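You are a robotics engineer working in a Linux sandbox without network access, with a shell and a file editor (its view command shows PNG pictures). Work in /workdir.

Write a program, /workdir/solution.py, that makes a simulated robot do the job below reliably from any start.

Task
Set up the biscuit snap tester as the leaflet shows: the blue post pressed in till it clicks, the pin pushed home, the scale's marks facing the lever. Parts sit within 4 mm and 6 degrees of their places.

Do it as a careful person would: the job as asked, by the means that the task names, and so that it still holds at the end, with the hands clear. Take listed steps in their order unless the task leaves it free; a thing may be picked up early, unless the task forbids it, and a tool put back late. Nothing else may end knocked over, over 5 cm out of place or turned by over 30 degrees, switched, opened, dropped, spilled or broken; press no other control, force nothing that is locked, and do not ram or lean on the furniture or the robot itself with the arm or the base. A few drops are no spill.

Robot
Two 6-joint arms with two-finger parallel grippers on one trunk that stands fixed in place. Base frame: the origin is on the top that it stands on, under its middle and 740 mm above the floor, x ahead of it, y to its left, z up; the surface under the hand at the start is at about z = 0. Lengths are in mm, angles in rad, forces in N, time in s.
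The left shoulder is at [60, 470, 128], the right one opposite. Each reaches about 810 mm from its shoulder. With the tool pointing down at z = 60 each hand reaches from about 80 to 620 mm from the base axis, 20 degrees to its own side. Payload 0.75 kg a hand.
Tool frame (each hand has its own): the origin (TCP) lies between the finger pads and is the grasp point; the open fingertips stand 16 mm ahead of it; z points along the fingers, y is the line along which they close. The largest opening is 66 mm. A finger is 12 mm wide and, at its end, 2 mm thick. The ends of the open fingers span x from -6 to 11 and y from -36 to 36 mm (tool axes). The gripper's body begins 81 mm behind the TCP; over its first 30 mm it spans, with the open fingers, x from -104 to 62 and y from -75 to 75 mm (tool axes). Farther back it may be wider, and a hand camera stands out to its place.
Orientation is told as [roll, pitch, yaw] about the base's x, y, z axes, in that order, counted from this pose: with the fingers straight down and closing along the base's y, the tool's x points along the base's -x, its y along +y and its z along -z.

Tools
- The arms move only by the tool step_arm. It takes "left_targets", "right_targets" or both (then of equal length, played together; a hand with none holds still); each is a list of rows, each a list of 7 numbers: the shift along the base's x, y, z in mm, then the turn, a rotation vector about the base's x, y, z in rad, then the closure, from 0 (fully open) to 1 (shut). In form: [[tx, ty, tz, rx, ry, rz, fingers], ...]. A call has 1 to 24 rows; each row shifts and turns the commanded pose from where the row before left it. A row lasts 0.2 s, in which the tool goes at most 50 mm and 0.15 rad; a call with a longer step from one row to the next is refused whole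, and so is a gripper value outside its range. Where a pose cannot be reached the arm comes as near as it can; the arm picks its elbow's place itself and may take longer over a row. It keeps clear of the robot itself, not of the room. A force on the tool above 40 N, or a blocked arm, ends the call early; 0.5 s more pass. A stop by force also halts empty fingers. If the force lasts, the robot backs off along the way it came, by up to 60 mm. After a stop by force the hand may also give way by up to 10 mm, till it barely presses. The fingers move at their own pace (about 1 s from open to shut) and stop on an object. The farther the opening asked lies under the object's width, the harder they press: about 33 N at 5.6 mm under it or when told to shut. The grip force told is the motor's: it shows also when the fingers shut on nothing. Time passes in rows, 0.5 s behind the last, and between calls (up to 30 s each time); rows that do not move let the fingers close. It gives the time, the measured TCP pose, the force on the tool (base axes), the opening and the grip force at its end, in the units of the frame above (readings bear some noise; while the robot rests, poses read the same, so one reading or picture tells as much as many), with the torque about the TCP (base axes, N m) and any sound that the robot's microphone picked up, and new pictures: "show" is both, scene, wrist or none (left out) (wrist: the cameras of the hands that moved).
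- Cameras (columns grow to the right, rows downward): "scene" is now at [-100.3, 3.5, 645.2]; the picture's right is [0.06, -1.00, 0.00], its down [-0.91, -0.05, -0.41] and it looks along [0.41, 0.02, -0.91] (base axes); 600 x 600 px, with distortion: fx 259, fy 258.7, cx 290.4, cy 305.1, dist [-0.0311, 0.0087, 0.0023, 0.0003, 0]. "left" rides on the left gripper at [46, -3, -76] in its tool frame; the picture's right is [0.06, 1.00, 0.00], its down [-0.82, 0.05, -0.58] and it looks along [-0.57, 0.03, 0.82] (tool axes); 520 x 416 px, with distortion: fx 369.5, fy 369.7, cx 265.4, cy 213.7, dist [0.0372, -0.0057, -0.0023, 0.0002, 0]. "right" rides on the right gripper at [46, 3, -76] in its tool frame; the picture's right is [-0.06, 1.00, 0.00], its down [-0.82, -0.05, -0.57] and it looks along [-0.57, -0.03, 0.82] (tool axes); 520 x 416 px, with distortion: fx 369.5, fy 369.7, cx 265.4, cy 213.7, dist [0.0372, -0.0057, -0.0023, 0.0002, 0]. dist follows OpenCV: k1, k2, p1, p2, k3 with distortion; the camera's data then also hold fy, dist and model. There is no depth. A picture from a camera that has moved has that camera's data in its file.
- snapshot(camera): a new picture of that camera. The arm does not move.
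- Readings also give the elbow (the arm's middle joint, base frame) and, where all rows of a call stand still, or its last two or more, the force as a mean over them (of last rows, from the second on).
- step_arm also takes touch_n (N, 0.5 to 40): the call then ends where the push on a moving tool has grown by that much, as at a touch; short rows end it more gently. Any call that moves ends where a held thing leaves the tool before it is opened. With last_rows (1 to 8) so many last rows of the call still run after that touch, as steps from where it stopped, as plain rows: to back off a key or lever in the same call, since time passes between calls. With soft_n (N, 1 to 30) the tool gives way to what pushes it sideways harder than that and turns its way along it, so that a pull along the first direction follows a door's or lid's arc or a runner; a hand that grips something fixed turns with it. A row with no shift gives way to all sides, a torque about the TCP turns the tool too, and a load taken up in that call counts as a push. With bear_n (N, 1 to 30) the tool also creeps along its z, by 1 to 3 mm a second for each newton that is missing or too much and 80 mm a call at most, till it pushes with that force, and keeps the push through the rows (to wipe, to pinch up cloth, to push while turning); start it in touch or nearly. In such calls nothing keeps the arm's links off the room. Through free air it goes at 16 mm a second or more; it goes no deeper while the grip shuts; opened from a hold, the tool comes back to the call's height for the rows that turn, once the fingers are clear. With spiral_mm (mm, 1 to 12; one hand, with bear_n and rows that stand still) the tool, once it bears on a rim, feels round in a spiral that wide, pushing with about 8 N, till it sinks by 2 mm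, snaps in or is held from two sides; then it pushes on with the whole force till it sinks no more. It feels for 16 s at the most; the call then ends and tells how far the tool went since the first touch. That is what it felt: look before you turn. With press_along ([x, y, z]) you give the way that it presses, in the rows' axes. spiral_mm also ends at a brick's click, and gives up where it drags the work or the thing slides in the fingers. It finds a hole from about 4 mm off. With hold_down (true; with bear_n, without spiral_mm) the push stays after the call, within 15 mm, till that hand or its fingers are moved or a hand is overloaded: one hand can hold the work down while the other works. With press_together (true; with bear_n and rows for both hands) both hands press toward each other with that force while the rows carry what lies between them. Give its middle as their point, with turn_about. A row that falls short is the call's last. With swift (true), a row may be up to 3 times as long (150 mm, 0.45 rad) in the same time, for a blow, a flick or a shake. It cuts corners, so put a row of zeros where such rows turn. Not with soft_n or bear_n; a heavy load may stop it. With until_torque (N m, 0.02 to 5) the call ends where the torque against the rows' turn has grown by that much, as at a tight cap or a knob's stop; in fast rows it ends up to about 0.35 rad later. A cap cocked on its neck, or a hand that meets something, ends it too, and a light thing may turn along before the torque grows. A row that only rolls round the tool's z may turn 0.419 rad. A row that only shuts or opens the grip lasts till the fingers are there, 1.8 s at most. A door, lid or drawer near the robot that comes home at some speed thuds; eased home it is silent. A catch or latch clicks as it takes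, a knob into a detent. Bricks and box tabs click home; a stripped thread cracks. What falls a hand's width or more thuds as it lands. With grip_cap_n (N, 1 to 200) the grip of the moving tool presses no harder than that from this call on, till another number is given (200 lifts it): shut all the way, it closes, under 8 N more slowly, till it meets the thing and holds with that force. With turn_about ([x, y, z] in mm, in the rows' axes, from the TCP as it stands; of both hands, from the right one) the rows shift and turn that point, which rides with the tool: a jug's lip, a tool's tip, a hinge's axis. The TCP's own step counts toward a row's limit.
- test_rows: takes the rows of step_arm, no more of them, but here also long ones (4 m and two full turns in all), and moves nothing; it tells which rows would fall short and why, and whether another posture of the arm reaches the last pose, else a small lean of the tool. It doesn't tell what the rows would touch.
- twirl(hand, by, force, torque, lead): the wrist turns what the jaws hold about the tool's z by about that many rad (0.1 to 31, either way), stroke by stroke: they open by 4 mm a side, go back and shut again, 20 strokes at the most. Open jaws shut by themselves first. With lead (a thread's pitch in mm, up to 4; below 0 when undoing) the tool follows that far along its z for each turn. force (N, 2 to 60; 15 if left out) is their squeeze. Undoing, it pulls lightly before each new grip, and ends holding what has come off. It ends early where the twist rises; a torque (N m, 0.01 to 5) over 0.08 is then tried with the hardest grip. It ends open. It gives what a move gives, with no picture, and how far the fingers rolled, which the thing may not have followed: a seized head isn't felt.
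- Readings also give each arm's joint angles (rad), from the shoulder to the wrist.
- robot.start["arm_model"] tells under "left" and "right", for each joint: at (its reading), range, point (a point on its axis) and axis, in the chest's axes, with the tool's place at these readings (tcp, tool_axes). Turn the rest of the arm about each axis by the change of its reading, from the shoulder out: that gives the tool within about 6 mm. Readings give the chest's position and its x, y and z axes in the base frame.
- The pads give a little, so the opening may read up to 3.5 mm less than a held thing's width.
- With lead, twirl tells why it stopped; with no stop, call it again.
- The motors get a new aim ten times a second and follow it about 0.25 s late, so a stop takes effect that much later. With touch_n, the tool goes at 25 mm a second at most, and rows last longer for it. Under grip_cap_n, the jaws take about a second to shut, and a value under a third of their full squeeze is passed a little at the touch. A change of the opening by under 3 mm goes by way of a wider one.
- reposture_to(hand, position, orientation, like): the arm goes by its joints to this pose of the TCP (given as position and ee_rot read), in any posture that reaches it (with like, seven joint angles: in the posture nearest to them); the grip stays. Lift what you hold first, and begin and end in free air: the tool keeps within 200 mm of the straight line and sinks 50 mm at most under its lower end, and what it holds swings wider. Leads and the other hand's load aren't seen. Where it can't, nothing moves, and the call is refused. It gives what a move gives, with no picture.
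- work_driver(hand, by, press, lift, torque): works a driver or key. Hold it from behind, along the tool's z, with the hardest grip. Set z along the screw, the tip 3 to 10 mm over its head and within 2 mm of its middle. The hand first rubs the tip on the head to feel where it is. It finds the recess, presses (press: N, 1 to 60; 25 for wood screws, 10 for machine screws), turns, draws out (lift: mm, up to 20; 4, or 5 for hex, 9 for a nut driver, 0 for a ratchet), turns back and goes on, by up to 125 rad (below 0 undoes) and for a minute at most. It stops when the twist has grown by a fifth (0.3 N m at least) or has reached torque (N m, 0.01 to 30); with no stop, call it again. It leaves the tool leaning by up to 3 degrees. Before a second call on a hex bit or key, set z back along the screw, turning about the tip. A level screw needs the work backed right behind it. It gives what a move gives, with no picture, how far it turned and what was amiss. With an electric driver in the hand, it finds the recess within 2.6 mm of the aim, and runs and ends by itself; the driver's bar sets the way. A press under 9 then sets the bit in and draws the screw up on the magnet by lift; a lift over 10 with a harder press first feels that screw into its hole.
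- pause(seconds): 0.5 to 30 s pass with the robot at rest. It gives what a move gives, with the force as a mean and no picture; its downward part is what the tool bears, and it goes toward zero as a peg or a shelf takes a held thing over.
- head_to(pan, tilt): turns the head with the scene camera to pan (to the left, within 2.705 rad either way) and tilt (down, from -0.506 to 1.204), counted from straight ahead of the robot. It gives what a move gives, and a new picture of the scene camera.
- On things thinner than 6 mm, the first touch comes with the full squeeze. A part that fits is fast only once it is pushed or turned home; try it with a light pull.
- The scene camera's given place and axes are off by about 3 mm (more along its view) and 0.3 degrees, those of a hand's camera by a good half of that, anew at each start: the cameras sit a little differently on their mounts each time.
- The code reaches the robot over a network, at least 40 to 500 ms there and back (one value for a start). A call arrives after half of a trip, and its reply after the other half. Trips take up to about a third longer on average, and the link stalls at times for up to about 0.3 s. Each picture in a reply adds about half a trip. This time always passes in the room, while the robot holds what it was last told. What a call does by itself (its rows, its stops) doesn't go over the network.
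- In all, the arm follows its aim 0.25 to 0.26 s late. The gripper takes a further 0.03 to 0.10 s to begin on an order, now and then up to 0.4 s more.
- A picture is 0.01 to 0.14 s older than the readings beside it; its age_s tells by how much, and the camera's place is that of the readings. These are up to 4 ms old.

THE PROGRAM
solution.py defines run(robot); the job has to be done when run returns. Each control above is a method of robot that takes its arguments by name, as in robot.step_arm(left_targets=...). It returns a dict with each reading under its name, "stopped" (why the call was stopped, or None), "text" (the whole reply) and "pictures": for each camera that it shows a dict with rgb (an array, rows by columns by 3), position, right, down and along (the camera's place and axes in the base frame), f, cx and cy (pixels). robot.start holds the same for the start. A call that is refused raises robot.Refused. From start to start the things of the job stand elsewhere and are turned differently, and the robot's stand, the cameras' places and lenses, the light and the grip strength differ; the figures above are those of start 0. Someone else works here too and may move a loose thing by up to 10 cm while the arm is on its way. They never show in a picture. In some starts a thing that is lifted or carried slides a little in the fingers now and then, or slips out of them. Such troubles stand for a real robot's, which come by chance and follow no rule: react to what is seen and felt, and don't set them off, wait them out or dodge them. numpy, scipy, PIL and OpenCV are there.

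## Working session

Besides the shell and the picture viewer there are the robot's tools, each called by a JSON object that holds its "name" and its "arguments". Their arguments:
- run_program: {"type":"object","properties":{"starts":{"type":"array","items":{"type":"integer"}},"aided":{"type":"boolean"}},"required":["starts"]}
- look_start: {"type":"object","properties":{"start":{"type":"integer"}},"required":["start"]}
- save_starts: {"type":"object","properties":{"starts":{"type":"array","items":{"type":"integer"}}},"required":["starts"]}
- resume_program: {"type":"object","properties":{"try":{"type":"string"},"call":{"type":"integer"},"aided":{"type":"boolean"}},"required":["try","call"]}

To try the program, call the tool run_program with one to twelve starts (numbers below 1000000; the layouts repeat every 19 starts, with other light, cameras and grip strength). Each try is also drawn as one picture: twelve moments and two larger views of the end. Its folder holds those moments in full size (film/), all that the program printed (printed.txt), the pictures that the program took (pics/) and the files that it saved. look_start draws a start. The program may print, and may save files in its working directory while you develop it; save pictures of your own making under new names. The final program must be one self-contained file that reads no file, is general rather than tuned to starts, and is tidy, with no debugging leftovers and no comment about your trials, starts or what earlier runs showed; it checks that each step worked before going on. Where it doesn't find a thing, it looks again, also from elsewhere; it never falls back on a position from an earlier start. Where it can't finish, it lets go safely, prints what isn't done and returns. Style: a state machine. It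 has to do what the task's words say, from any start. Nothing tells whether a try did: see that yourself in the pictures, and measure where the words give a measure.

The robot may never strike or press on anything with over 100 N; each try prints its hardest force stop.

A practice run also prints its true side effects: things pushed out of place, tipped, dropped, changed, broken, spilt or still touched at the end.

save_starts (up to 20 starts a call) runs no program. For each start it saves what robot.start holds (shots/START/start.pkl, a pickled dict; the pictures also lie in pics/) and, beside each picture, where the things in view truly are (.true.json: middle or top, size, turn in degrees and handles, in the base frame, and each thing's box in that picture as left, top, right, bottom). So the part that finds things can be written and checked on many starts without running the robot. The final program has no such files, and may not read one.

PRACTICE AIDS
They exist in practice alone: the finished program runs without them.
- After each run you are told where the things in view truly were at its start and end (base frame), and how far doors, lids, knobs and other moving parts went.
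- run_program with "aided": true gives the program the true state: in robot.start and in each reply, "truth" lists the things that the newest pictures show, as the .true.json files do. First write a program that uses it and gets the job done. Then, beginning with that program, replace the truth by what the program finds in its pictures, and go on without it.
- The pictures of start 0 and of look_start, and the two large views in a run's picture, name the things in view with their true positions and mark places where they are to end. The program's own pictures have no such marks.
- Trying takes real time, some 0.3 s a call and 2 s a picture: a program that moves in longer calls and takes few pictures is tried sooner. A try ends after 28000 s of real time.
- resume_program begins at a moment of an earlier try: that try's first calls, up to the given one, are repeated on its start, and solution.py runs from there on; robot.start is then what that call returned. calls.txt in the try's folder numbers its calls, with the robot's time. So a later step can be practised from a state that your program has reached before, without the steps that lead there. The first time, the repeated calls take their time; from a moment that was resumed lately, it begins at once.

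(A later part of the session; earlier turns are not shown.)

```bash
cd /workdir; cat src/50_arm.py src/60_plan.py src/70_eyes.py
```

```text
# ---------------------------------------------------------------- moving an arm

class Stopped(Exception):
    """A move ended early."""


class Arm:
    """An arm with its hand and camera. Its joints stick, so each is ordered past its goal by a lead that is learnt."""

    PLAY = np.array([2.5, 19, 8, 3, 4.5, 2]) / 1000  # the usual lead
    STIFFNESS = np.array([50, 105, 120, 35, 30, 8]) * 1000  # N mm for each rad beyond it
    JOLT = np.array([0.7, 1.5, 1.5, 1, 1.2, 1]) / 1000  # the error of a small step
    SLANT = (1.5, 1.0, 1.0, 3.5, 2.0, 3.5)  # degrees by which a joint's reading may be off
    FLEX = spread(0.5, 0.25)  # what posture and load add to that
    SUBSETS = np.array(list(product((False, True), repeat=6))[1:])

    def __init__(self, robot, world, side):
        self.robot, self.world, self.side, self.camera = robot, world, side, side + " camera"
        self.sign = 1 if side == "left" else -1
        self.chain = Chain((60, 470 * self.sign, 128))
        self.nodes = [f"{side} joint {k}" for k in range(6)] + [side + " palm"]
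        doubts = [spread(0.2, 0.1 + axis * slant) for axis, slant in zip(Chain.AXES, self.SLANT)] + [spread(1.5, 0.2)]
        for node, parent, link, cov in zip(self.nodes, [None] + self.nodes, self.chain.links, doubts):
            world.put(node, parent, link, cov)
        world.loosen(self.nodes[0], spread(5, 0.3))
        world.put(side, self.nodes[-1], np.eye(4), self.FLEX)
        world.put("stand " + side, None, pose(self.chain.shoulder * (1, 1, 0)), spread(0, 0))
        self.q = self.order = self.chain.joints(self.read_pose(robot.start))
        self.edges = np.array([-self.PLAY, self.PLAY])
        self.closure, self.load, self.calibrated, self.parked, self.heard = 0.0, None, False, False, ""
        self.take(robot.start)
        mount = inv(self.read_pose(robot.start)) @ camera_pose(robot.start["pictures"][side])
        world.put(self.camera, side, mount, spread(2, 0.2))

    def read_pose(self, reply):
        axes = Rotation.from_euler("xyz", reply[self.side + "_ee_rot"]).as_matrix()
        return pose(reply[self.side + "_position"], axes @ DOWN)

    def read_joints(self, reply):
        """The joint angles that best suit both the read angles and the read pose."""
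        T = self.read_pose(reply)
        q = self.chain.joints(T)
        angles = np.delete(reply[self.side + "_joint angles"], 2) * np.where([1, 0, 0, 1, 0, 1], -self.sign, 1)
        J = self.jacobian(T[:3, 3], q) / np.repeat([130, 1.4], 3)[:, None]
        return q + np.linalg.solve(J.T @ J + np.eye(6), angles - q) if norm(angles - q) < 0.05 else angles

    def take(self, reply):
        q = self.read_joints(reply)
        self.world.fade(self.side, np.exp(-0.01 - 1.5 * norm(q - self.q)), self.FLEX)
        self.q, self.reply, self.width = q, reply, reply[self.side + "_width"]
        self.heard += str(reply.get("heard") or "")
        for node, axis, angle in zip(self.nodes, Chain.AXES, q):
            self.world.drive[node] = turn(axis * angle)

    @property
    def pose(self):
        return self.world.pose(self.side)

    @property
    def held(self):
        return self.world.pose(self.load, self.side)

    def frames(self, q):
        """Where the joints and the tool truly are at the joint readings q."""
        links = [self.world.local[node] for node in self.nodes]
        return self.chain.frames(q, links[:-1] + [links[-1] @ self.world.local[self.side]])

    def solve(self, goal):
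        """The joint readings at which the tool truly is at the goal, or nearest to it."""
        q = self.chain.nearest(goal)
        for _ in range(3):
            q = self.chain.nearest(goal @ inv(self.frames(q)[-1]) @ self.chain.tool(q))
        return q

    def jacobian(self, point, q=None):
        axes = [(T[:3, :3] @ axis, T[:3, 3]) for T, axis in zip(self.frames(self.q if q is None else q), Chain.AXES)]
        return np.array([np.r_[np.cross(axis, point - origin), axis] for axis, origin in axes]).T

    def balls(self):
        """Balls in the tool frame that cover the hand and its load."""
        balls = hand_balls(round(self.width))
        if self.load:
            extra = part_balls(kind_of(self.load))
            balls = np.r_[balls, np.c_[carry(self.held, extra[:, :3]), extra[:, 3]]]
        return balls

    def send(self, orders, pace=1.0, rest=2, **options):
        """Plays joint orders as rows of tool steps."""
        rows, aim = [], self.chain.tool(self.order)
        for order in orders:
            tools = [self.chain.tool(q) for q in np.linspace(self.order, order, 9)]
            steps = np.array([offset(b, a) for a, b in zip(tools, tools[1:])])
            count = int(8 * max(norm(steps[:, :3]).max() / 42, norm(steps[:, 3:]).max() / 0.135) / pace) + 1
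            for q in np.linspace(self.order, order, count + 1)[1:]:
                rows.append([*offset(self.chain.tool(q), aim).tolist(), self.closure])
                aim = self.chain.tool(q)
            self.order = order
        rows += [[0.0] * 6 + [self.closure]] * rest
        for first in range(0, len(rows), 24):
            self.take(self.robot.step_arm(**{self.side + "_targets": rows[first:first + 24]}, **options))
            if self.reply["stopped"]:
                self.order, self.edges = self.q, np.array([-self.PLAY, self.PLAY])
                raise Stopped(self.reply["stopped"])

    def lead(self, step):
        return np.where(step > 1e-4, self.edges[1], np.where(step < -1e-4, self.edges[0], self.edges.mean(0)))

    def follow(self, path, pace=1.0, free=True):
        """Goes through joint readings. In free air, what is left between order and reading renews the leads."""
        path, self.parked = [self.q] + list(path), False
        orders = []
        for start, end in zip(path, path[1:]):
            ahead = start + self.lead(end - start)
            if np.abs(ahead - (orders[-1] if orders else self.order)).max() > 0.004:
                orders.append(ahead)
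            orders.append(ahead + end - start)
        self.send(orders, pace)
        if free:
            self.learn(path[-1] - path[-2], self.q - path[-2], np.ptp(path, axis=0).max() > 0.1)

    def learn(self, wanted, moved, far):
        lead = self.order - self.q
        for j in np.flatnonzero(np.abs(wanted) > 1e-4):
            way, side = np.sign(wanted[j]), int(wanted[j] > 0)
            self.edges[side, j] = lead[j] + (0 if moved[j] * way > 0.0008 else 0.12 * way * self.PLAY[j])
            band = 1.8 if far else np.clip((self.edges[1, j] - self.edges[0, j]) / self.PLAY[j], 1.3, 2.6)
            self.edges[1 - side, j] = self.edges[side, j] - band * way * self.PLAY[j]

    def glide(self, *goals, pace=1.0, free=True):
        """Takes the tool through poses along straight lines."""
        path = []
        for start, goal in zip((self.pose,) + goals, goals):
            step = offset(goal, start)
            count = int(norm(step[:3]) / 40) + 1
            path += [self.solve(nudge(start, step * (k + 1) / count)) for k in range(count)]
        self.follow(path, pace, free)

    def press(self, tip, goal, force):
        """Takes a frame that rides on the tool slowly to a goal, and leans on it there with a force."""
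        give = self.jacobian(goal[:3, 3])[:3].T @ force / self.STIFFNESS
        self.follow([self.solve(goal @ inv(tip)) + give], pace=0.12, free=False)

    def trim(self, tip, goal, tolerance, tries=6, slant=None):
        """Brings a frame that rides on the tool to a goal, within tolerances (mm, degrees) along the goal's axes.

        Joints that would have to turn back are left still where the others can do their work. With a slant, the
        sideways error counts as it will be after a move along that direction to the goal's level.
        """
        weights = np.kron(np.eye(2), goal[:3, :3].T)
        if slant is not None:
            slant = weights[:3, :3] @ slant
            weights[:2] -= np.outer(slant[:2] / slant[2], weights[2])
        weights /= (np.array(tolerance) * (1, 1, 1, DEG, DEG, DEG))[:, None]
        for left in range(tries, -1, -1):
            T = self.pose @ tip
            error = weights @ offset(goal, T)
            if np.abs(error).max() < 1 or not left:
                return np.abs(error).max()
            J, lead, options = weights @ self.jacobian(T[:3, 3]), self.order - self.q, []
            for used in self.SUBSETS:
                step = np.zeros(6)
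                step[used] = np.linalg.solve(J[:, used].T @ J[:, used] + 30 * np.eye(used.sum()), J[:, used].T @ error)
                step = np.clip(self.q + step, Chain.LOW - Chain.SPARE, Chain.HIGH + Chain.SPARE) - self.q
                jolt = used * np.hypot(self.JOLT, 0.12 * (self.lead(step) - lead))
                options.append((norm(error - J @ step) ** 2 + 0.5 * ((J * jolt) ** 2).sum(), step * used))
            self.follow([self.q + min(options, key=lambda option: option[0])[1]])

    def open(self, width):
        """Opens the fingers with the joints at ease."""
        self.closure = float(np.clip(1 - width / 66, 0, 1))
        self.send([], rest=3)

    def shut(self, force):
        self.closure = 1.0
        self.send([], rest=4, grip_cap_n=force)

    def ease(self):
        self.send([self.q + self.edges.mean(0)], rest=0)

    def gaps(self, path, skip):
        """For joint readings along a path, how near the arm, the hand and its load come to anything."""
        frames = np.array([self.frames(q) for q in path])
        forearm = np.array([(0, 0, z, 35) for z in range(-240, 0, 60)])
        return np.min([self.world.room(frames[:, -1], self.balls(), skip), lowest(frames[:, -1], self.balls()),
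                       self.world.room(frames[:, 3], forearm, skip)], 0)

    def travel(self, goal, margin=24):
        """Goes to a pose in free air: up, across and down. A load goes no higher than the things on the way ask for."""
        least = 30 if self.load or norm(offset(goal, self.pose)[:2]) < 120 else 130
        skip, balls, best = [self.load, "stand " + self.side], self.balls(), None
        for pull, height in sorted(product((0, 70, 150), range(least, 300, 25)), key=sum):
            ends = [pose(max(height - lowest(T, balls), 0) * Z) @ T for T in (self.pose, goal)]
            inward = [unit(self.chain.wrist(T) * (1, 1, 0)) * np.clip(norm(self.chain.wrist(T)[:2]) - 230, 0, pull)
                      for T in ends]
            corners = [self.q] + [self.solve(pose(-way) @ T) for T, way in zip(ends, inward)] + [self.solve(goal)]
            path = np.concatenate([np.linspace(a, b, int(np.abs(b - a).max() / 0.06) + 2)
                                   for a, b in zip(corners, corners[1:])])
            gaps = self.gaps(path, skip)
            gone = np.cumsum(np.r_[0, norm(np.diff([self.chain.tool(q)[:3, 3] for q in path], axis=0))])
            asked = np.minimum(margin, np.minimum(gaps[0] + 0.25 * gone, gaps[-1] + 0.25 * (gone[-1] - gone)) - 4)
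            if best is None or (gaps - asked).min() > best[0] + 1:
                best = (gaps - asked).min(), corners
            if best[0] >= -1:
                break
        corners = best[1]
        self.follow([b for a, b, c in zip(corners, corners[1:], corners[2:]) if min(norm(b - a), norm(c - b)) > 0.02]
                    + corners[-1:])

    def park(self):
        """Goes out of the way. The last step is ordered by pose, so that the arm's aim is known exactly."""
        if not self.parked:
            goal = pose((280, 490 * self.sign, 250), DOWN)
            self.travel(goal)
            self.take(self.robot.reposture_to(hand=self.side, position=goal[:3, 3].tolist(), orientation=[0, 0, 0],
                                              like=list(self.reply[self.side + "_joint angles"])))
            self.order, self.edges, self.parked = self.chain.joints(goal), np.array([-self.PLAY, self.PLAY]), True


# ---------------------------------------------------------------- which hand, which hold, which way

@dataclass
class Move:
    """One pick and place. The part goes to its seat, or to a spot on the table if it needs another hand or hold."""

    arm: object
    hold: Hold
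    spot: np.ndarray
    cost: float


class Planner:
    RELAY = 3.0  # what setting a part down on the way costs

    def __init__(self, world, arms):
        self.world, self.arms = world, arms

    def costs(self, part, places, choices, fine=False, around=True):
        """What it costs to hold a part at some places, by place, arm, twin and hold."""
        twins = KINDS[kind_of(part)].twins
        tools = np.asarray(places)[:, None, None] @ twins[:, None] @ np.array([hold.T for hold in choices])
        lean = np.arctan2(-tools[..., 2, 0], -tools[..., 2, 2]) / DEG
        cost = (lean / 45) ** 2 + 8 * tools[..., 2, 1] ** 2 + np.where(tools[..., 2, 2] < -0.6, 0, np.inf)
        if fine:
            cost += 2 * ramp(lean, 10, 45) ** 2 + 8 * ramp(lean, 0, -45) ** 1.5
        cost = np.stack([cost + np.maximum(arm.chain.strain(tools), arm.chain.strain(pose(30 * Z) @ tools))
                         for arm in self.arms], 1)
        for k, hold in enumerate(choices):
            balls, fit = hand_balls(hold.width + 4), np.isfinite(cost[..., k]).any(1)
            poses, crowding = tools[:, :, k][fit], np.zeros(fit.shape)
            body = balls[balls[:, 3] > 10]
            tips, rest = np.where(lowest(poses, balls) > 1.2, 10.0, 0), lowest(poses, body)
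            if around:
                tips = np.minimum(tips, self.world.room(poses, balls, [part], 10.0))
                rest = np.minimum(rest, self.world.room(poses, body, [part], 20.0))
            crowding[fit] = np.where((tips > 0.5) & (rest > 3), 2 * ramp(tips, 10, 0) ** 2 + 2 * ramp(rest, 20, 3) ** 2, np.inf)
            cost[..., k] += crowding[:, None]
        return cost

    def spots(self, part):
        """Free places on the table where the part can stand, with a cost for tight ones."""
        kind = kind_of(part)
        fallen = kind not in ("pin", "carrier") and self.world.pose(part)[2, 2] < 0.7
        places = np.array([pose((x, y, 0)) @ T for rest in RESTS[kind][:None if fallen else 1]
                           for T in headings(kind, rest, 30 if fallen else 20)
                           for x, y in product(range(70, 460, 35), range(-350, 351, 35))])
        gaps = self.world.room(places, part_balls(kind), [part], 45.0)
        return places[gaps > 22], ramp(gaps[gaps > 22], 45, 22)

    def plan(self, step, arm=None):
        """The next move that brings a part toward its seat, or None."""
        kind = KINDS[kind_of(step.part)]
        extra = np.array([hold.cost for hold in kind.holds])
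        picks = self.costs(step.part, [self.world.pose(step.part)], kind.holds)[0] + extra
        if arm:
            picks += np.array([0 if other is arm else 1 for other in self.arms])[:, None, None]
        onward = self.costs(step.part, [self.world.seat(step)], kind.holds, fine=True)[0].min(1)
        stops = np.full(onward.shape, -1)
        if (picks + onward[:, None]).min() > self.RELAY + 1:
            spots, tight = self.spots(step.part)
            onward, stops = self.relays(step.part, picks.min(1), onward, spots, tight)
        total = picks + onward[:, None]
        a, twin, k = np.unravel_index(total.argmin(), total.shape)
        if np.isinf(total.min()):
            return None
        hold = Hold(kind.twins[twin] @ kind.holds[k].T, kind.holds[k].width, 0)
        return Move(self.arms[a], hold, spots[stops[a, k]] if stops[a, k] >= 0 else None, total.min())

    def relays(self, part, picks, direct, spots, tight):
        """For each arm and hold, the cost of the way on with up to two stops, and the spot of the first stop."""
        choices = KINDS[kind_of(part)].holds
        extra = np.array([hold.cost for hold in choices])
        there, checked = self.costs(part, spots, choices, around=False).min(2), set()
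        while True:
            onward, stops, tables = direct, np.full(direct.shape, -1), []
            for _ in range(2):
                afresh = (there + onward + extra).reshape(len(spots), -1)
                through = there + (afresh.min(1) + tight + self.RELAY)[:, None, None]
                tables.append((stops.ravel(), afresh.argmin(1)))
                stops = np.where(through.min(0) < direct, through.argmin(0), -1)
                onward = np.minimum(through.min(0), direct)
            first = stops.ravel()[(picks + onward).argmin()]
            later, best = tables[1]
            unchecked = list({first, later[best[first]]} - checked - {-1}) if first >= 0 else []
            if not unchecked:
                return onward, stops
            there[unchecked] = self.costs(part, spots[unchecked], choices).min(2)
            checked.update(unchecked)


# ---------------------------------------------------------------- looking with the hands

class Sight:
    """One picture, in which known things are looked for near their believed places."""

    FLOOR = spread(0.12, 0.12)  # no picture is trusted further than this

    def __init__(self, world, camera, data, screens=()):
        self.world, self.camera, self.picture, self.fixed = world, camera, Picture(data), list(screens)

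    def screens(self, name, shape, T):
        """The things that may hide some of a thing."""
        target, found = carry(T, shape.middle), list(self.fixed)
        for other in self.world.things([name, "mast"]):
            screen, place = SHAPES[kind_of(other)], self.world.pose(other, self.camera)
            shares = np.linspace(0.05, 1, 20)
            if (screen.distance(carry(inv(place), shares[:, None] * target)) < shares * shape.radius + 10).any():
                found.append((screen, place, 0.5))
        return found

    def find(self, name, slack=0):
        """The best match of a thing; slack (its parent's axes) widens the search."""
        axes = np.kron(np.eye(2), self.world.pose(self.world.parent[name], self.camera)[:3, :3])
        cov = 2 * self.world.doubt(name, self.camera) + spread(0.4, 0.2) + axes @ (slack * np.eye(6)) @ axes.T
        shape, T = SHAPES[kind_of(name)], self.world.pose(name, self.camera)
        return match(self.picture, shape, T, cov, self.screens(name, shape, T))

    def trust(self, name, found):
        lever = np.eye(6)
        lever[:3, 3:] = skew(found.T[:3, :3] @ found.outline.local.mean(0))
        soften = np.linalg.inv(np.eye(6) + found.information @ lever @ self.FLOOR @ lever.T)
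        self.world.fuse(name, self.camera, found.T, soften @ found.information, soften @ found.pull)

    def see(self, name, slack=None, least=0.55):
        """Whether the thing shows where it is believed, or else within slack of there. What shows is taken in."""
        found = self.find(name)
        if slack is not None and found.merit < 0.9:
            other = self.find(name, slack)
            if other.merit > max(found.merit + 0.04, least):
                self.world.loosen(name, slack)
                found = other
        good = found.merit > least and found.length > 60
        if good:
            self.trust(name, found)
        return good

    def sees_band(self):
        """Whether the scale's side that is turned to the camera bears the red band; None if it shows too little."""
        T = self.world.pose("scale", self.camera)
        eye = inv(T)[:3, 3]
        points = carry(T, RED_BAND * (1, -np.sign(eye[1]), 1))
        for screen, place, grow in self.screens("scale", SHAPES["scale"], T):
            points = points[~screen.hides(inv(place)[:3, 3], carry(inv(place), points), grow)]
        pixels = self.picture.project(points)
        pixels = pixels[self.picture.within(pixels)]
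        if len(pixels) < 9 or abs(unit(eye - RED_BAND.mean(0))[1]) < 0.25:
            return None
        return sample(self.picture.colour("red", True), pixels[None]).mean() > 0.3


def overview(robot, world, pan, tilt):
    """A new picture from the head's camera."""
    data = robot.head_to(pan=pan, tilt=tilt)["pictures"]["scene"]
    world.drive["head"] = camera_pose(data)
    return Sight(world, "scene", data)


def glance(arm):
    """A new picture from an arm's camera."""
    arm.send([], rest=1, show="wrist")
    hand = (fingers(round(arm.width)), arm.world.pose(arm.side, arm.camera), 1.0)
    return Sight(arm.world, arm.camera, arm.reply["pictures"][arm.side], [hand])


def viewpoint(arm, point, distance, lean=-10, unlike=()):
    """A free tool pose from which the camera looks at a point, not from certain directions; None if there is none."""
    spot = arm.world.pose(arm.camera, arm.side)[:3, 3] + distance * rot(-30 * DEG * Y) @ Z
    yaws, leans = np.array(list(product(range(0, 360, 15), range(-25, 30, 10)))).T
    tools = np.array([pose(point, rot(Z * a * DEG) @ DOWN @ rot(-Y * b * DEG)) @ pose(-spot) for a, b in zip(yaws, leans)])
    cost = arm.chain.strain(tools) + ((leans - lean) / 25) ** 2 + 0.2 * norm(arm.chain.joints(tools) - arm.q)
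    cost += np.where(np.minimum(arm.world.room(tools, arm.balls()), lowest(tools, arm.balls())) > 25, 0, np.inf)
    cost += sum(3 * ramp(tools[:, :3, 0] @ way, 0.2, 1) for way in unlike)
    return tools[cost.argmin()] if np.isfinite(cost.min()) else None
```

```bash
cd /workdir; cat src/75_search.py src/78_fit.py
```

```text
class Search:
    """A picture laid flat on the table, in which things are sought by their colour and their outline."""

    CELL = 3.0
    TABLE = np.stack(np.meshgrid(np.arange(-75, 700, CELL), np.arange(-620, 620, CELL), [0], indexing="ij"), -1)[:, :, 0]

    def __init__(self, sight):
        self.sight, self.world, self.picture = sight, sight.world, sight.picture
        self.eye, self.masks = self.world.pose(sight.camera), {}
        self.coarse = self.picture if sight.camera == "scene" else self.picture.halved()
        local = carry(inv(self.eye), self.TABLE)
        self.pixels = self.picture.project(local)
        self.shown = self.picture.within(self.pixels) & (local[..., 2] > 20)
        for screen, place, _ in sight.fixed:
            self.shown &= ~self.shadow(screen, self.eye @ place, 12)
        self.light = light = sample(self.picture.rgb, self.pixels).mean(-1)
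        usual = np.median(light[self.shown]) if self.shown.any() else 0
        table = cv2.medianBlur(np.where(self.shown, light, usual).clip(0, 255).astype(np.uint8), 91)
        self.bright = ramp((light + 10) / (np.minimum(table, 1.6 * usual) + 10), 1.15, 1.5)

    def shadow(self, shape, T, grow=0):
        """The cells of the table that a shape hides."""
        mask, eye = np.zeros(self.TABLE.shape[:2], np.uint8), self.eye[:3, 3]
        for block in shape.solids:
            points = carry(T, [rim[0] for rim in block.rims(8)])
            flat = eye + (points - eye) / np.maximum(1 - points[:, 2:] / eye[2], 0.08)
            cells = (flat - self.TABLE[0, 0])[:, 1::-1] / self.CELL
            cv2.fillConvexPoly(mask, cv2.convexHull(np.round(8 * cells).astype(np.int32)), 1, shift=3)
        return cv2.dilate(mask, cv2.getStructuringElement(cv2.MORPH_ELLIPSE, (2 * int(grow / self.CELL) + 1,) * 2)) > 0

    def hidden(self, name):
        if name not in self.masks:
            self.masks[name] = self.shadow(SHAPES[kind_of(name)], self.world.pose(name), 7)
        return self.masks[name]

    def evidence(self, colour, clear):
        """How much each clear cell looks like a thing of this colour. The dark carrier shows by its round rim."""
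        if colour in Picture.HUES:
            return sample(self.picture.colour(colour), self.pixels) * clear
        if colour != "dark":
            return sample(self.picture.colour("white"), self.pixels) * self.bright * clear
        gx, gy = np.gradient(cv2.GaussianBlur(np.log(self.light + 25), (0, 0), 0.7))
        field = (gx + 1j * gy) ** 2 / (gx ** 2 + gy ** 2 + 0.02 ** 2) * clear
        x, y = np.mgrid[-12:13, -12:13] * self.CELL
        ring = np.exp(2j * np.arctan2(y, x) - ((np.hypot(x, y) - 26) / 6) ** 2)
        votes = cv2.filter2D(field.real, -1, ring.real) + cv2.filter2D(field.imag, -1, ring.imag)
        return cv2.dilate(ramp(votes / np.abs(ring).sum(), 0.03, 0.4), np.ones((7, 7)))

    def blobs(self, evidence, size, most=7):
        """The places on the table with the most evidence for a thing of this radius."""
        blur = min(0.35 * size, 40) / self.CELL
        peaks = cv2.GaussianBlur(evidence.astype(np.float32), (0, 0), blur, borderType=cv2.BORDER_CONSTANT)
        if size < 100:
            peaks *= peaks == cv2.dilate(peaks, np.ones((5, 5)))
        for _ in range(most):
            cell = np.unravel_index(peaks.argmax(), peaks.shape)
            if peaks[cell] < 0.08:
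                return
            yield self.TABLE[cell]
            peaks[norm(self.TABLE - self.TABLE[cell]) < min(0.7 * size, 100)] = 0

    def guesses(self, kind, shape, blob, rest):
        """The likeliest poses (camera frame) at which a thing that rests in this way would hide that place."""
        back, eye, found = inv(self.eye), self.eye[:3, 3], []
        pitch = np.clip(5 * norm(blob - eye) / (shape.radius * self.coarse.focal[0]) / DEG, 4, 18)
        height = carry(rest, shape.middle)[2]
        height += self.world.floor(blob + (eye - blob) * (height + 10) / eye[2]) if kind in KINDS else 0
        for T in headings(kind, rest, pitch):
            if kind == "leaflet" and T[0, 1] < 0.7:
                continue
            T = back @ pose(blob + (eye - blob) * height / eye[2] - carry(T, shape.middle)) @ T
            outline = Outline(self.coarse, shape, T, self.sight.fixed, 200)
            if len(outline.pixels) >= 12:
                shift, score = outline.best_shift(back[:3, :2].T, 0.55 * shape.radius)
                found.append((score, pose(shift) @ T))
        return [T for score, T in sorted(found, key=lambda guess: -guess[0])[:4] if score > 0.3]

    def filled(self, shape, T, evidence, clear):
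        """How well the evidence fills a shape's shadow and keeps out of its surroundings."""
        inside, around = self.shadow(shape, T) & clear, self.shadow(shape, T, 6 + 0.15 * shape.radius) & clear
        return 2 * evidence[inside].sum() / (inside.sum() + evidence[around].sum() + 1e-6)

    def find(self, name):
        """Whether a thing shows anywhere in the picture. If so, it is believed there."""
        world, sight, kind = self.world, self.sight, kind_of(name)
        shape, clear, dull = world.laden(name), self.shown.copy(), kind in ("carrier", "lever", "leaflet")
        for other in world.things([name]):
            if other not in World.FLOORS or kind not in KINDS or shape.colour in ("white", "metal", SHAPES[other].colour):
                clear &= ~self.hidden(other)
        evidence = self.evidence(shape.colour, clear)
        if kind == "scale":
            evidence = np.maximum(evidence, self.evidence("red", clear))
        axes = np.kron(np.eye(2), self.eye[:3, :3].T)
        cov, best = axes @ spread((6, 6, 1.5), (0.5, 0.5, 8)) @ axes.T, (0.0, None, None)
        for blob in self.blobs(evidence, shape.radius):
            for fallen, rest in enumerate(RESTS[kind]):
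                for T in self.guesses(kind, shape, blob, rest):
                    found = Match(self.picture, shape, T, T, cov, sight.screens(name, shape, T))
                    merit = found.merit - bool(fallen) * min(0.02 + 12 / (found.length + 1), 0.12)
                    merit -= 0.3 * ramp(found.share, 0.65, 0.25)
                    if not dull:
                        merit -= 0.6 * max(0.9 - self.filled(shape, self.eye @ found.T, evidence, clear), 0)
                    if merit > best[0]:
                        best = merit, found, T
                    if merit < max(best[0], 0.6) - 0.25:
                        break
            if best[0] > (0.7 if shape.radius > 100 else 0.8):
                break
        self.merit, found, T = best
        if self.merit < (0.68 if kind == "carrier" else 0.56):
            return False
        world.stand(name, self.eye @ T, 10, 15)
        sight.trust(name, found)
        world.loosen(name, spread((2, 2, 0), (0, 0, 80 / shape.radius)))
        self.masks.pop(name, None)
        return True


# ---------------------------------------------------------------- seating a part

SLIP = spread((3, 0.5, 4), (1.5, 6, 1.5))  # how a part may slide in the fingers
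SHOVE = spread((4, 4, 0.1), (0.1, 0.1, 2))  # how a thing on the table may have been pushed
RATTLE = spread((0.1, 0.1, 0.02), 0.05)  # how a seated part may shift between two looks


def see_tester(sight, step):
    """Whether the tester shows where it is believed."""
    seen = sight.see("base", SHOVE, least=0.65)
    for name in step.marks:
        sight.world.loosen(name, RATTLE)
        seen |= sight.see(name, least=0.6)
    return seen


class Fitting:
    """The last millimetres of a step: the held part is lined up by sight and eased into its seat."""

    def __init__(self, arm, step):
        self.arm, self.world, self.step, self.kind = arm, arm.world, step, kind_of(step.part)

    @property
    def seat(self):
        return self.world.seat(self.step)

    def error(self, tip=np.eye(4)):
        """Where a frame on the part lies, and how it is turned, in the frame of the seat."""
        return offset(inv(self.seat) @ self.world.pose(self.step.part) @ tip, np.eye(4))

    def short(self):
        """How far the part still is from its seat, along its way in."""
        return -self.error()[:3] @ self.step.way

    def before(self, short, aside=(0, 0, 0)):
        return self.seat @ pose(aside - short * np.array(self.step.way))

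    def look(self):
        sight = glance(self.arm)
        seen = see_tester(sight, self.step)
        if not sight.see(self.step.part, SLIP, least=0.45):
            sight.see(self.step.part, 6 * SLIP)
        return seen

    def line_up(self, short, tolerance, tries=6, aside=(0, 0, 0), tip=np.eye(4)):
        return self.arm.trim(self.arm.held @ tip, self.before(short, aside) @ tip, tolerance, tries)

    def back_out(self):
        self.arm.ease()
        way = self.seat[:3, :3] @ self.step.way
        self.arm.glide(pose(-way * max(self.step.depth + 7 - self.short(), 4)) @ self.arm.pose, pace=0.2)

    def run(self):
        """Whether the part went in far enough to let go of it."""
        self.arm.heard = ""
        return {"pivot": self.click, "biscuit": self.lay_biscuit, "lever": self.lay_lever, "pin": self.push_pin,
                "large": self.thread, "medium": self.thread, "small": self.thread}.get(self.kind, self.plug)()

    def plug(self):
        ahead = -np.sign(carry(inv(self.seat), self.world.pose(self.arm.camera)[:3, 3])) * (1, 1, 0)
        for way in ahead * [(1, 1, 0), (1, 1, 0), (1, -1, 0), (-1, 1, 0), (-1, -1, 0)]:
            if self.corner_in(way):
                return True
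            self.back_out()
        return False

    def corner_in(self, way):
        """Tilted and set off, the part dips one corner into its pocket, slides to the pocket's corner and rights itself."""
        arm, depth = self.arm, self.step.depth
        foot, swing = (np.array([2.8, 2.8, 0]), 20) if self.kind == "carrier" else (SHAPES[self.kind].high * (1, 1, 0), 0.5)
        tip, inset = pose(way * foot), min(2.2, 0.4 * foot[:2].min())
        tilt = np.cross(Z, way * np.minimum(np.where(foot < foot.max(), 1.75, 1.25) / (foot + 0.01), 9 * DEG))

        def aim(inset, sunk, share=1.0):
            return self.seat @ tip @ pose((depth - sunk) * Z - inset * way, rot(share * tilt))

        def lean(goal, sideways, down):
            arm.press(arm.held @ tip, goal, self.seat[:3, :3] @ (sideways * way - down * Z))

        def sunk():
            return depth - self.error(tip)[2]

        def gaps():
            return (foot - self.error(tip)[:3] * way)[:2]

        arm.trim(arm.held @ tip, aim(inset, -7), (1.5, 1.5, 2, 1.2, 1.2, 2 * swing), 3)
        self.look()
        arm.trim(arm.held @ tip, aim(inset, -3), (0.9, 0.9, 1.5, 1.2, 1.2, swing), 5)
        for down in (0.3, 1):
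            if sunk() < min(1.6, 0.2 * foot[:2].min()):
                lean(aim(inset, 3.5), 0, down)
        for sideways in (0.5, 1.2):
            if gaps().max() > 0.2 and gaps().min() > -1.2:
                lean(aim(-0.5, 3.5), sideways, 1.2)
        if gaps().min() < -1.2 and sunk() < 0.8:
            return False
        for k in range(6):
            deeper = min(sunk() + 3, depth)
            lean(aim(-0.5, deeper, min(ramp(deeper, 9, 2), ramp(k, 3, 0))), 0.8 * ramp(sunk(), 8, 3), 1 + 0.6 * k)
            if self.short() < 0.8 or (k >= 2 and sunk() < 2.5):
                break
        for down in (2, 3, 0):
            self.look()
            if sunk() < 3 or not down or (self.short() < 1.2 and norm(self.error()[3:5]) < 2.5 * DEG):
                break
            lean(aim(0, depth, 0), 0, down)
        return self.short() < depth - 5 and norm(self.error()[3:5]) < 4 * DEG

    def click(self):
        if not self.plug():
            return False
        for force in (6, 10, 14, 18, 22, 26):
            if self.arm.heard:
                break
            self.arm.press(self.arm.held, self.seat, -force * Z)
        return bool(self.arm.heard)

    def lay_biscuit(self):
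        self.line_up(self.step.depth + 5, (1, 1.5, 2, 1.5, 2, 1.5), 3)
        self.look()
        self.line_up(self.step.depth + 2, (0.6, 1, 1.2, 1, 2, 0.8))
        self.line_up(1, (0.9, 1.5, 1, 1.2, 3, 1.2), 3)
        return self.short() < 4

    def lay_lever(self):
        aside = (-2.5, 0, 0)
        self.line_up(self.step.depth + 7, (1.5, 1, 2, 1.5, 1, 0.6), 3, aside)
        self.look()
        self.line_up(self.step.depth + 3, (1, 0.6, 1.5, 1.2, 0.7, 0.3), 6, aside)
        self.line_up(10, (1, 0.8, 2, 2, 0.7, 0.6), 3, aside)
        self.look()
        self.line_up(1.5, (0.6, 0.9, 1, 2, 0.5, 0.6), 5)
        return self.short() < 4

    def push_pin(self):
        tip = pose(38 * Y)
        if self.short() > self.step.depth:
            self.line_up(self.step.depth + 8, (1, 2, 1, 1, 10, 1), 4, tip=tip)
            self.look()
            self.line_up(self.step.depth + 2.5, (0.5, 1.5, 0.5, 0.8, 10, 0.8), 8, tip=tip)
        for _ in range(10):
            self.arm.press(self.arm.held, self.before(max(self.short() - 7, 0)), 1.5 * self.seat[:3, 1])
            if self.short() < 0.5:
                break
        self.look()
        return self.short() < 3

    def thread(self):
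        self.line_up(self.step.depth + 6, (1.2, 1.2, 2, 1.5, 1.5, 15), 3)
        self.look()
        self.line_up(self.step.depth + 2, (0.6, 0.6, 1.5, 1.5, 1.5, 15))
        for _ in range(10):
            self.arm.press(self.arm.held, self.before(max(self.short() - 7, 1.5)), 0 * Z)
            if self.short() < 3:
                break
        return self.short() < self.step.depth - 10
```

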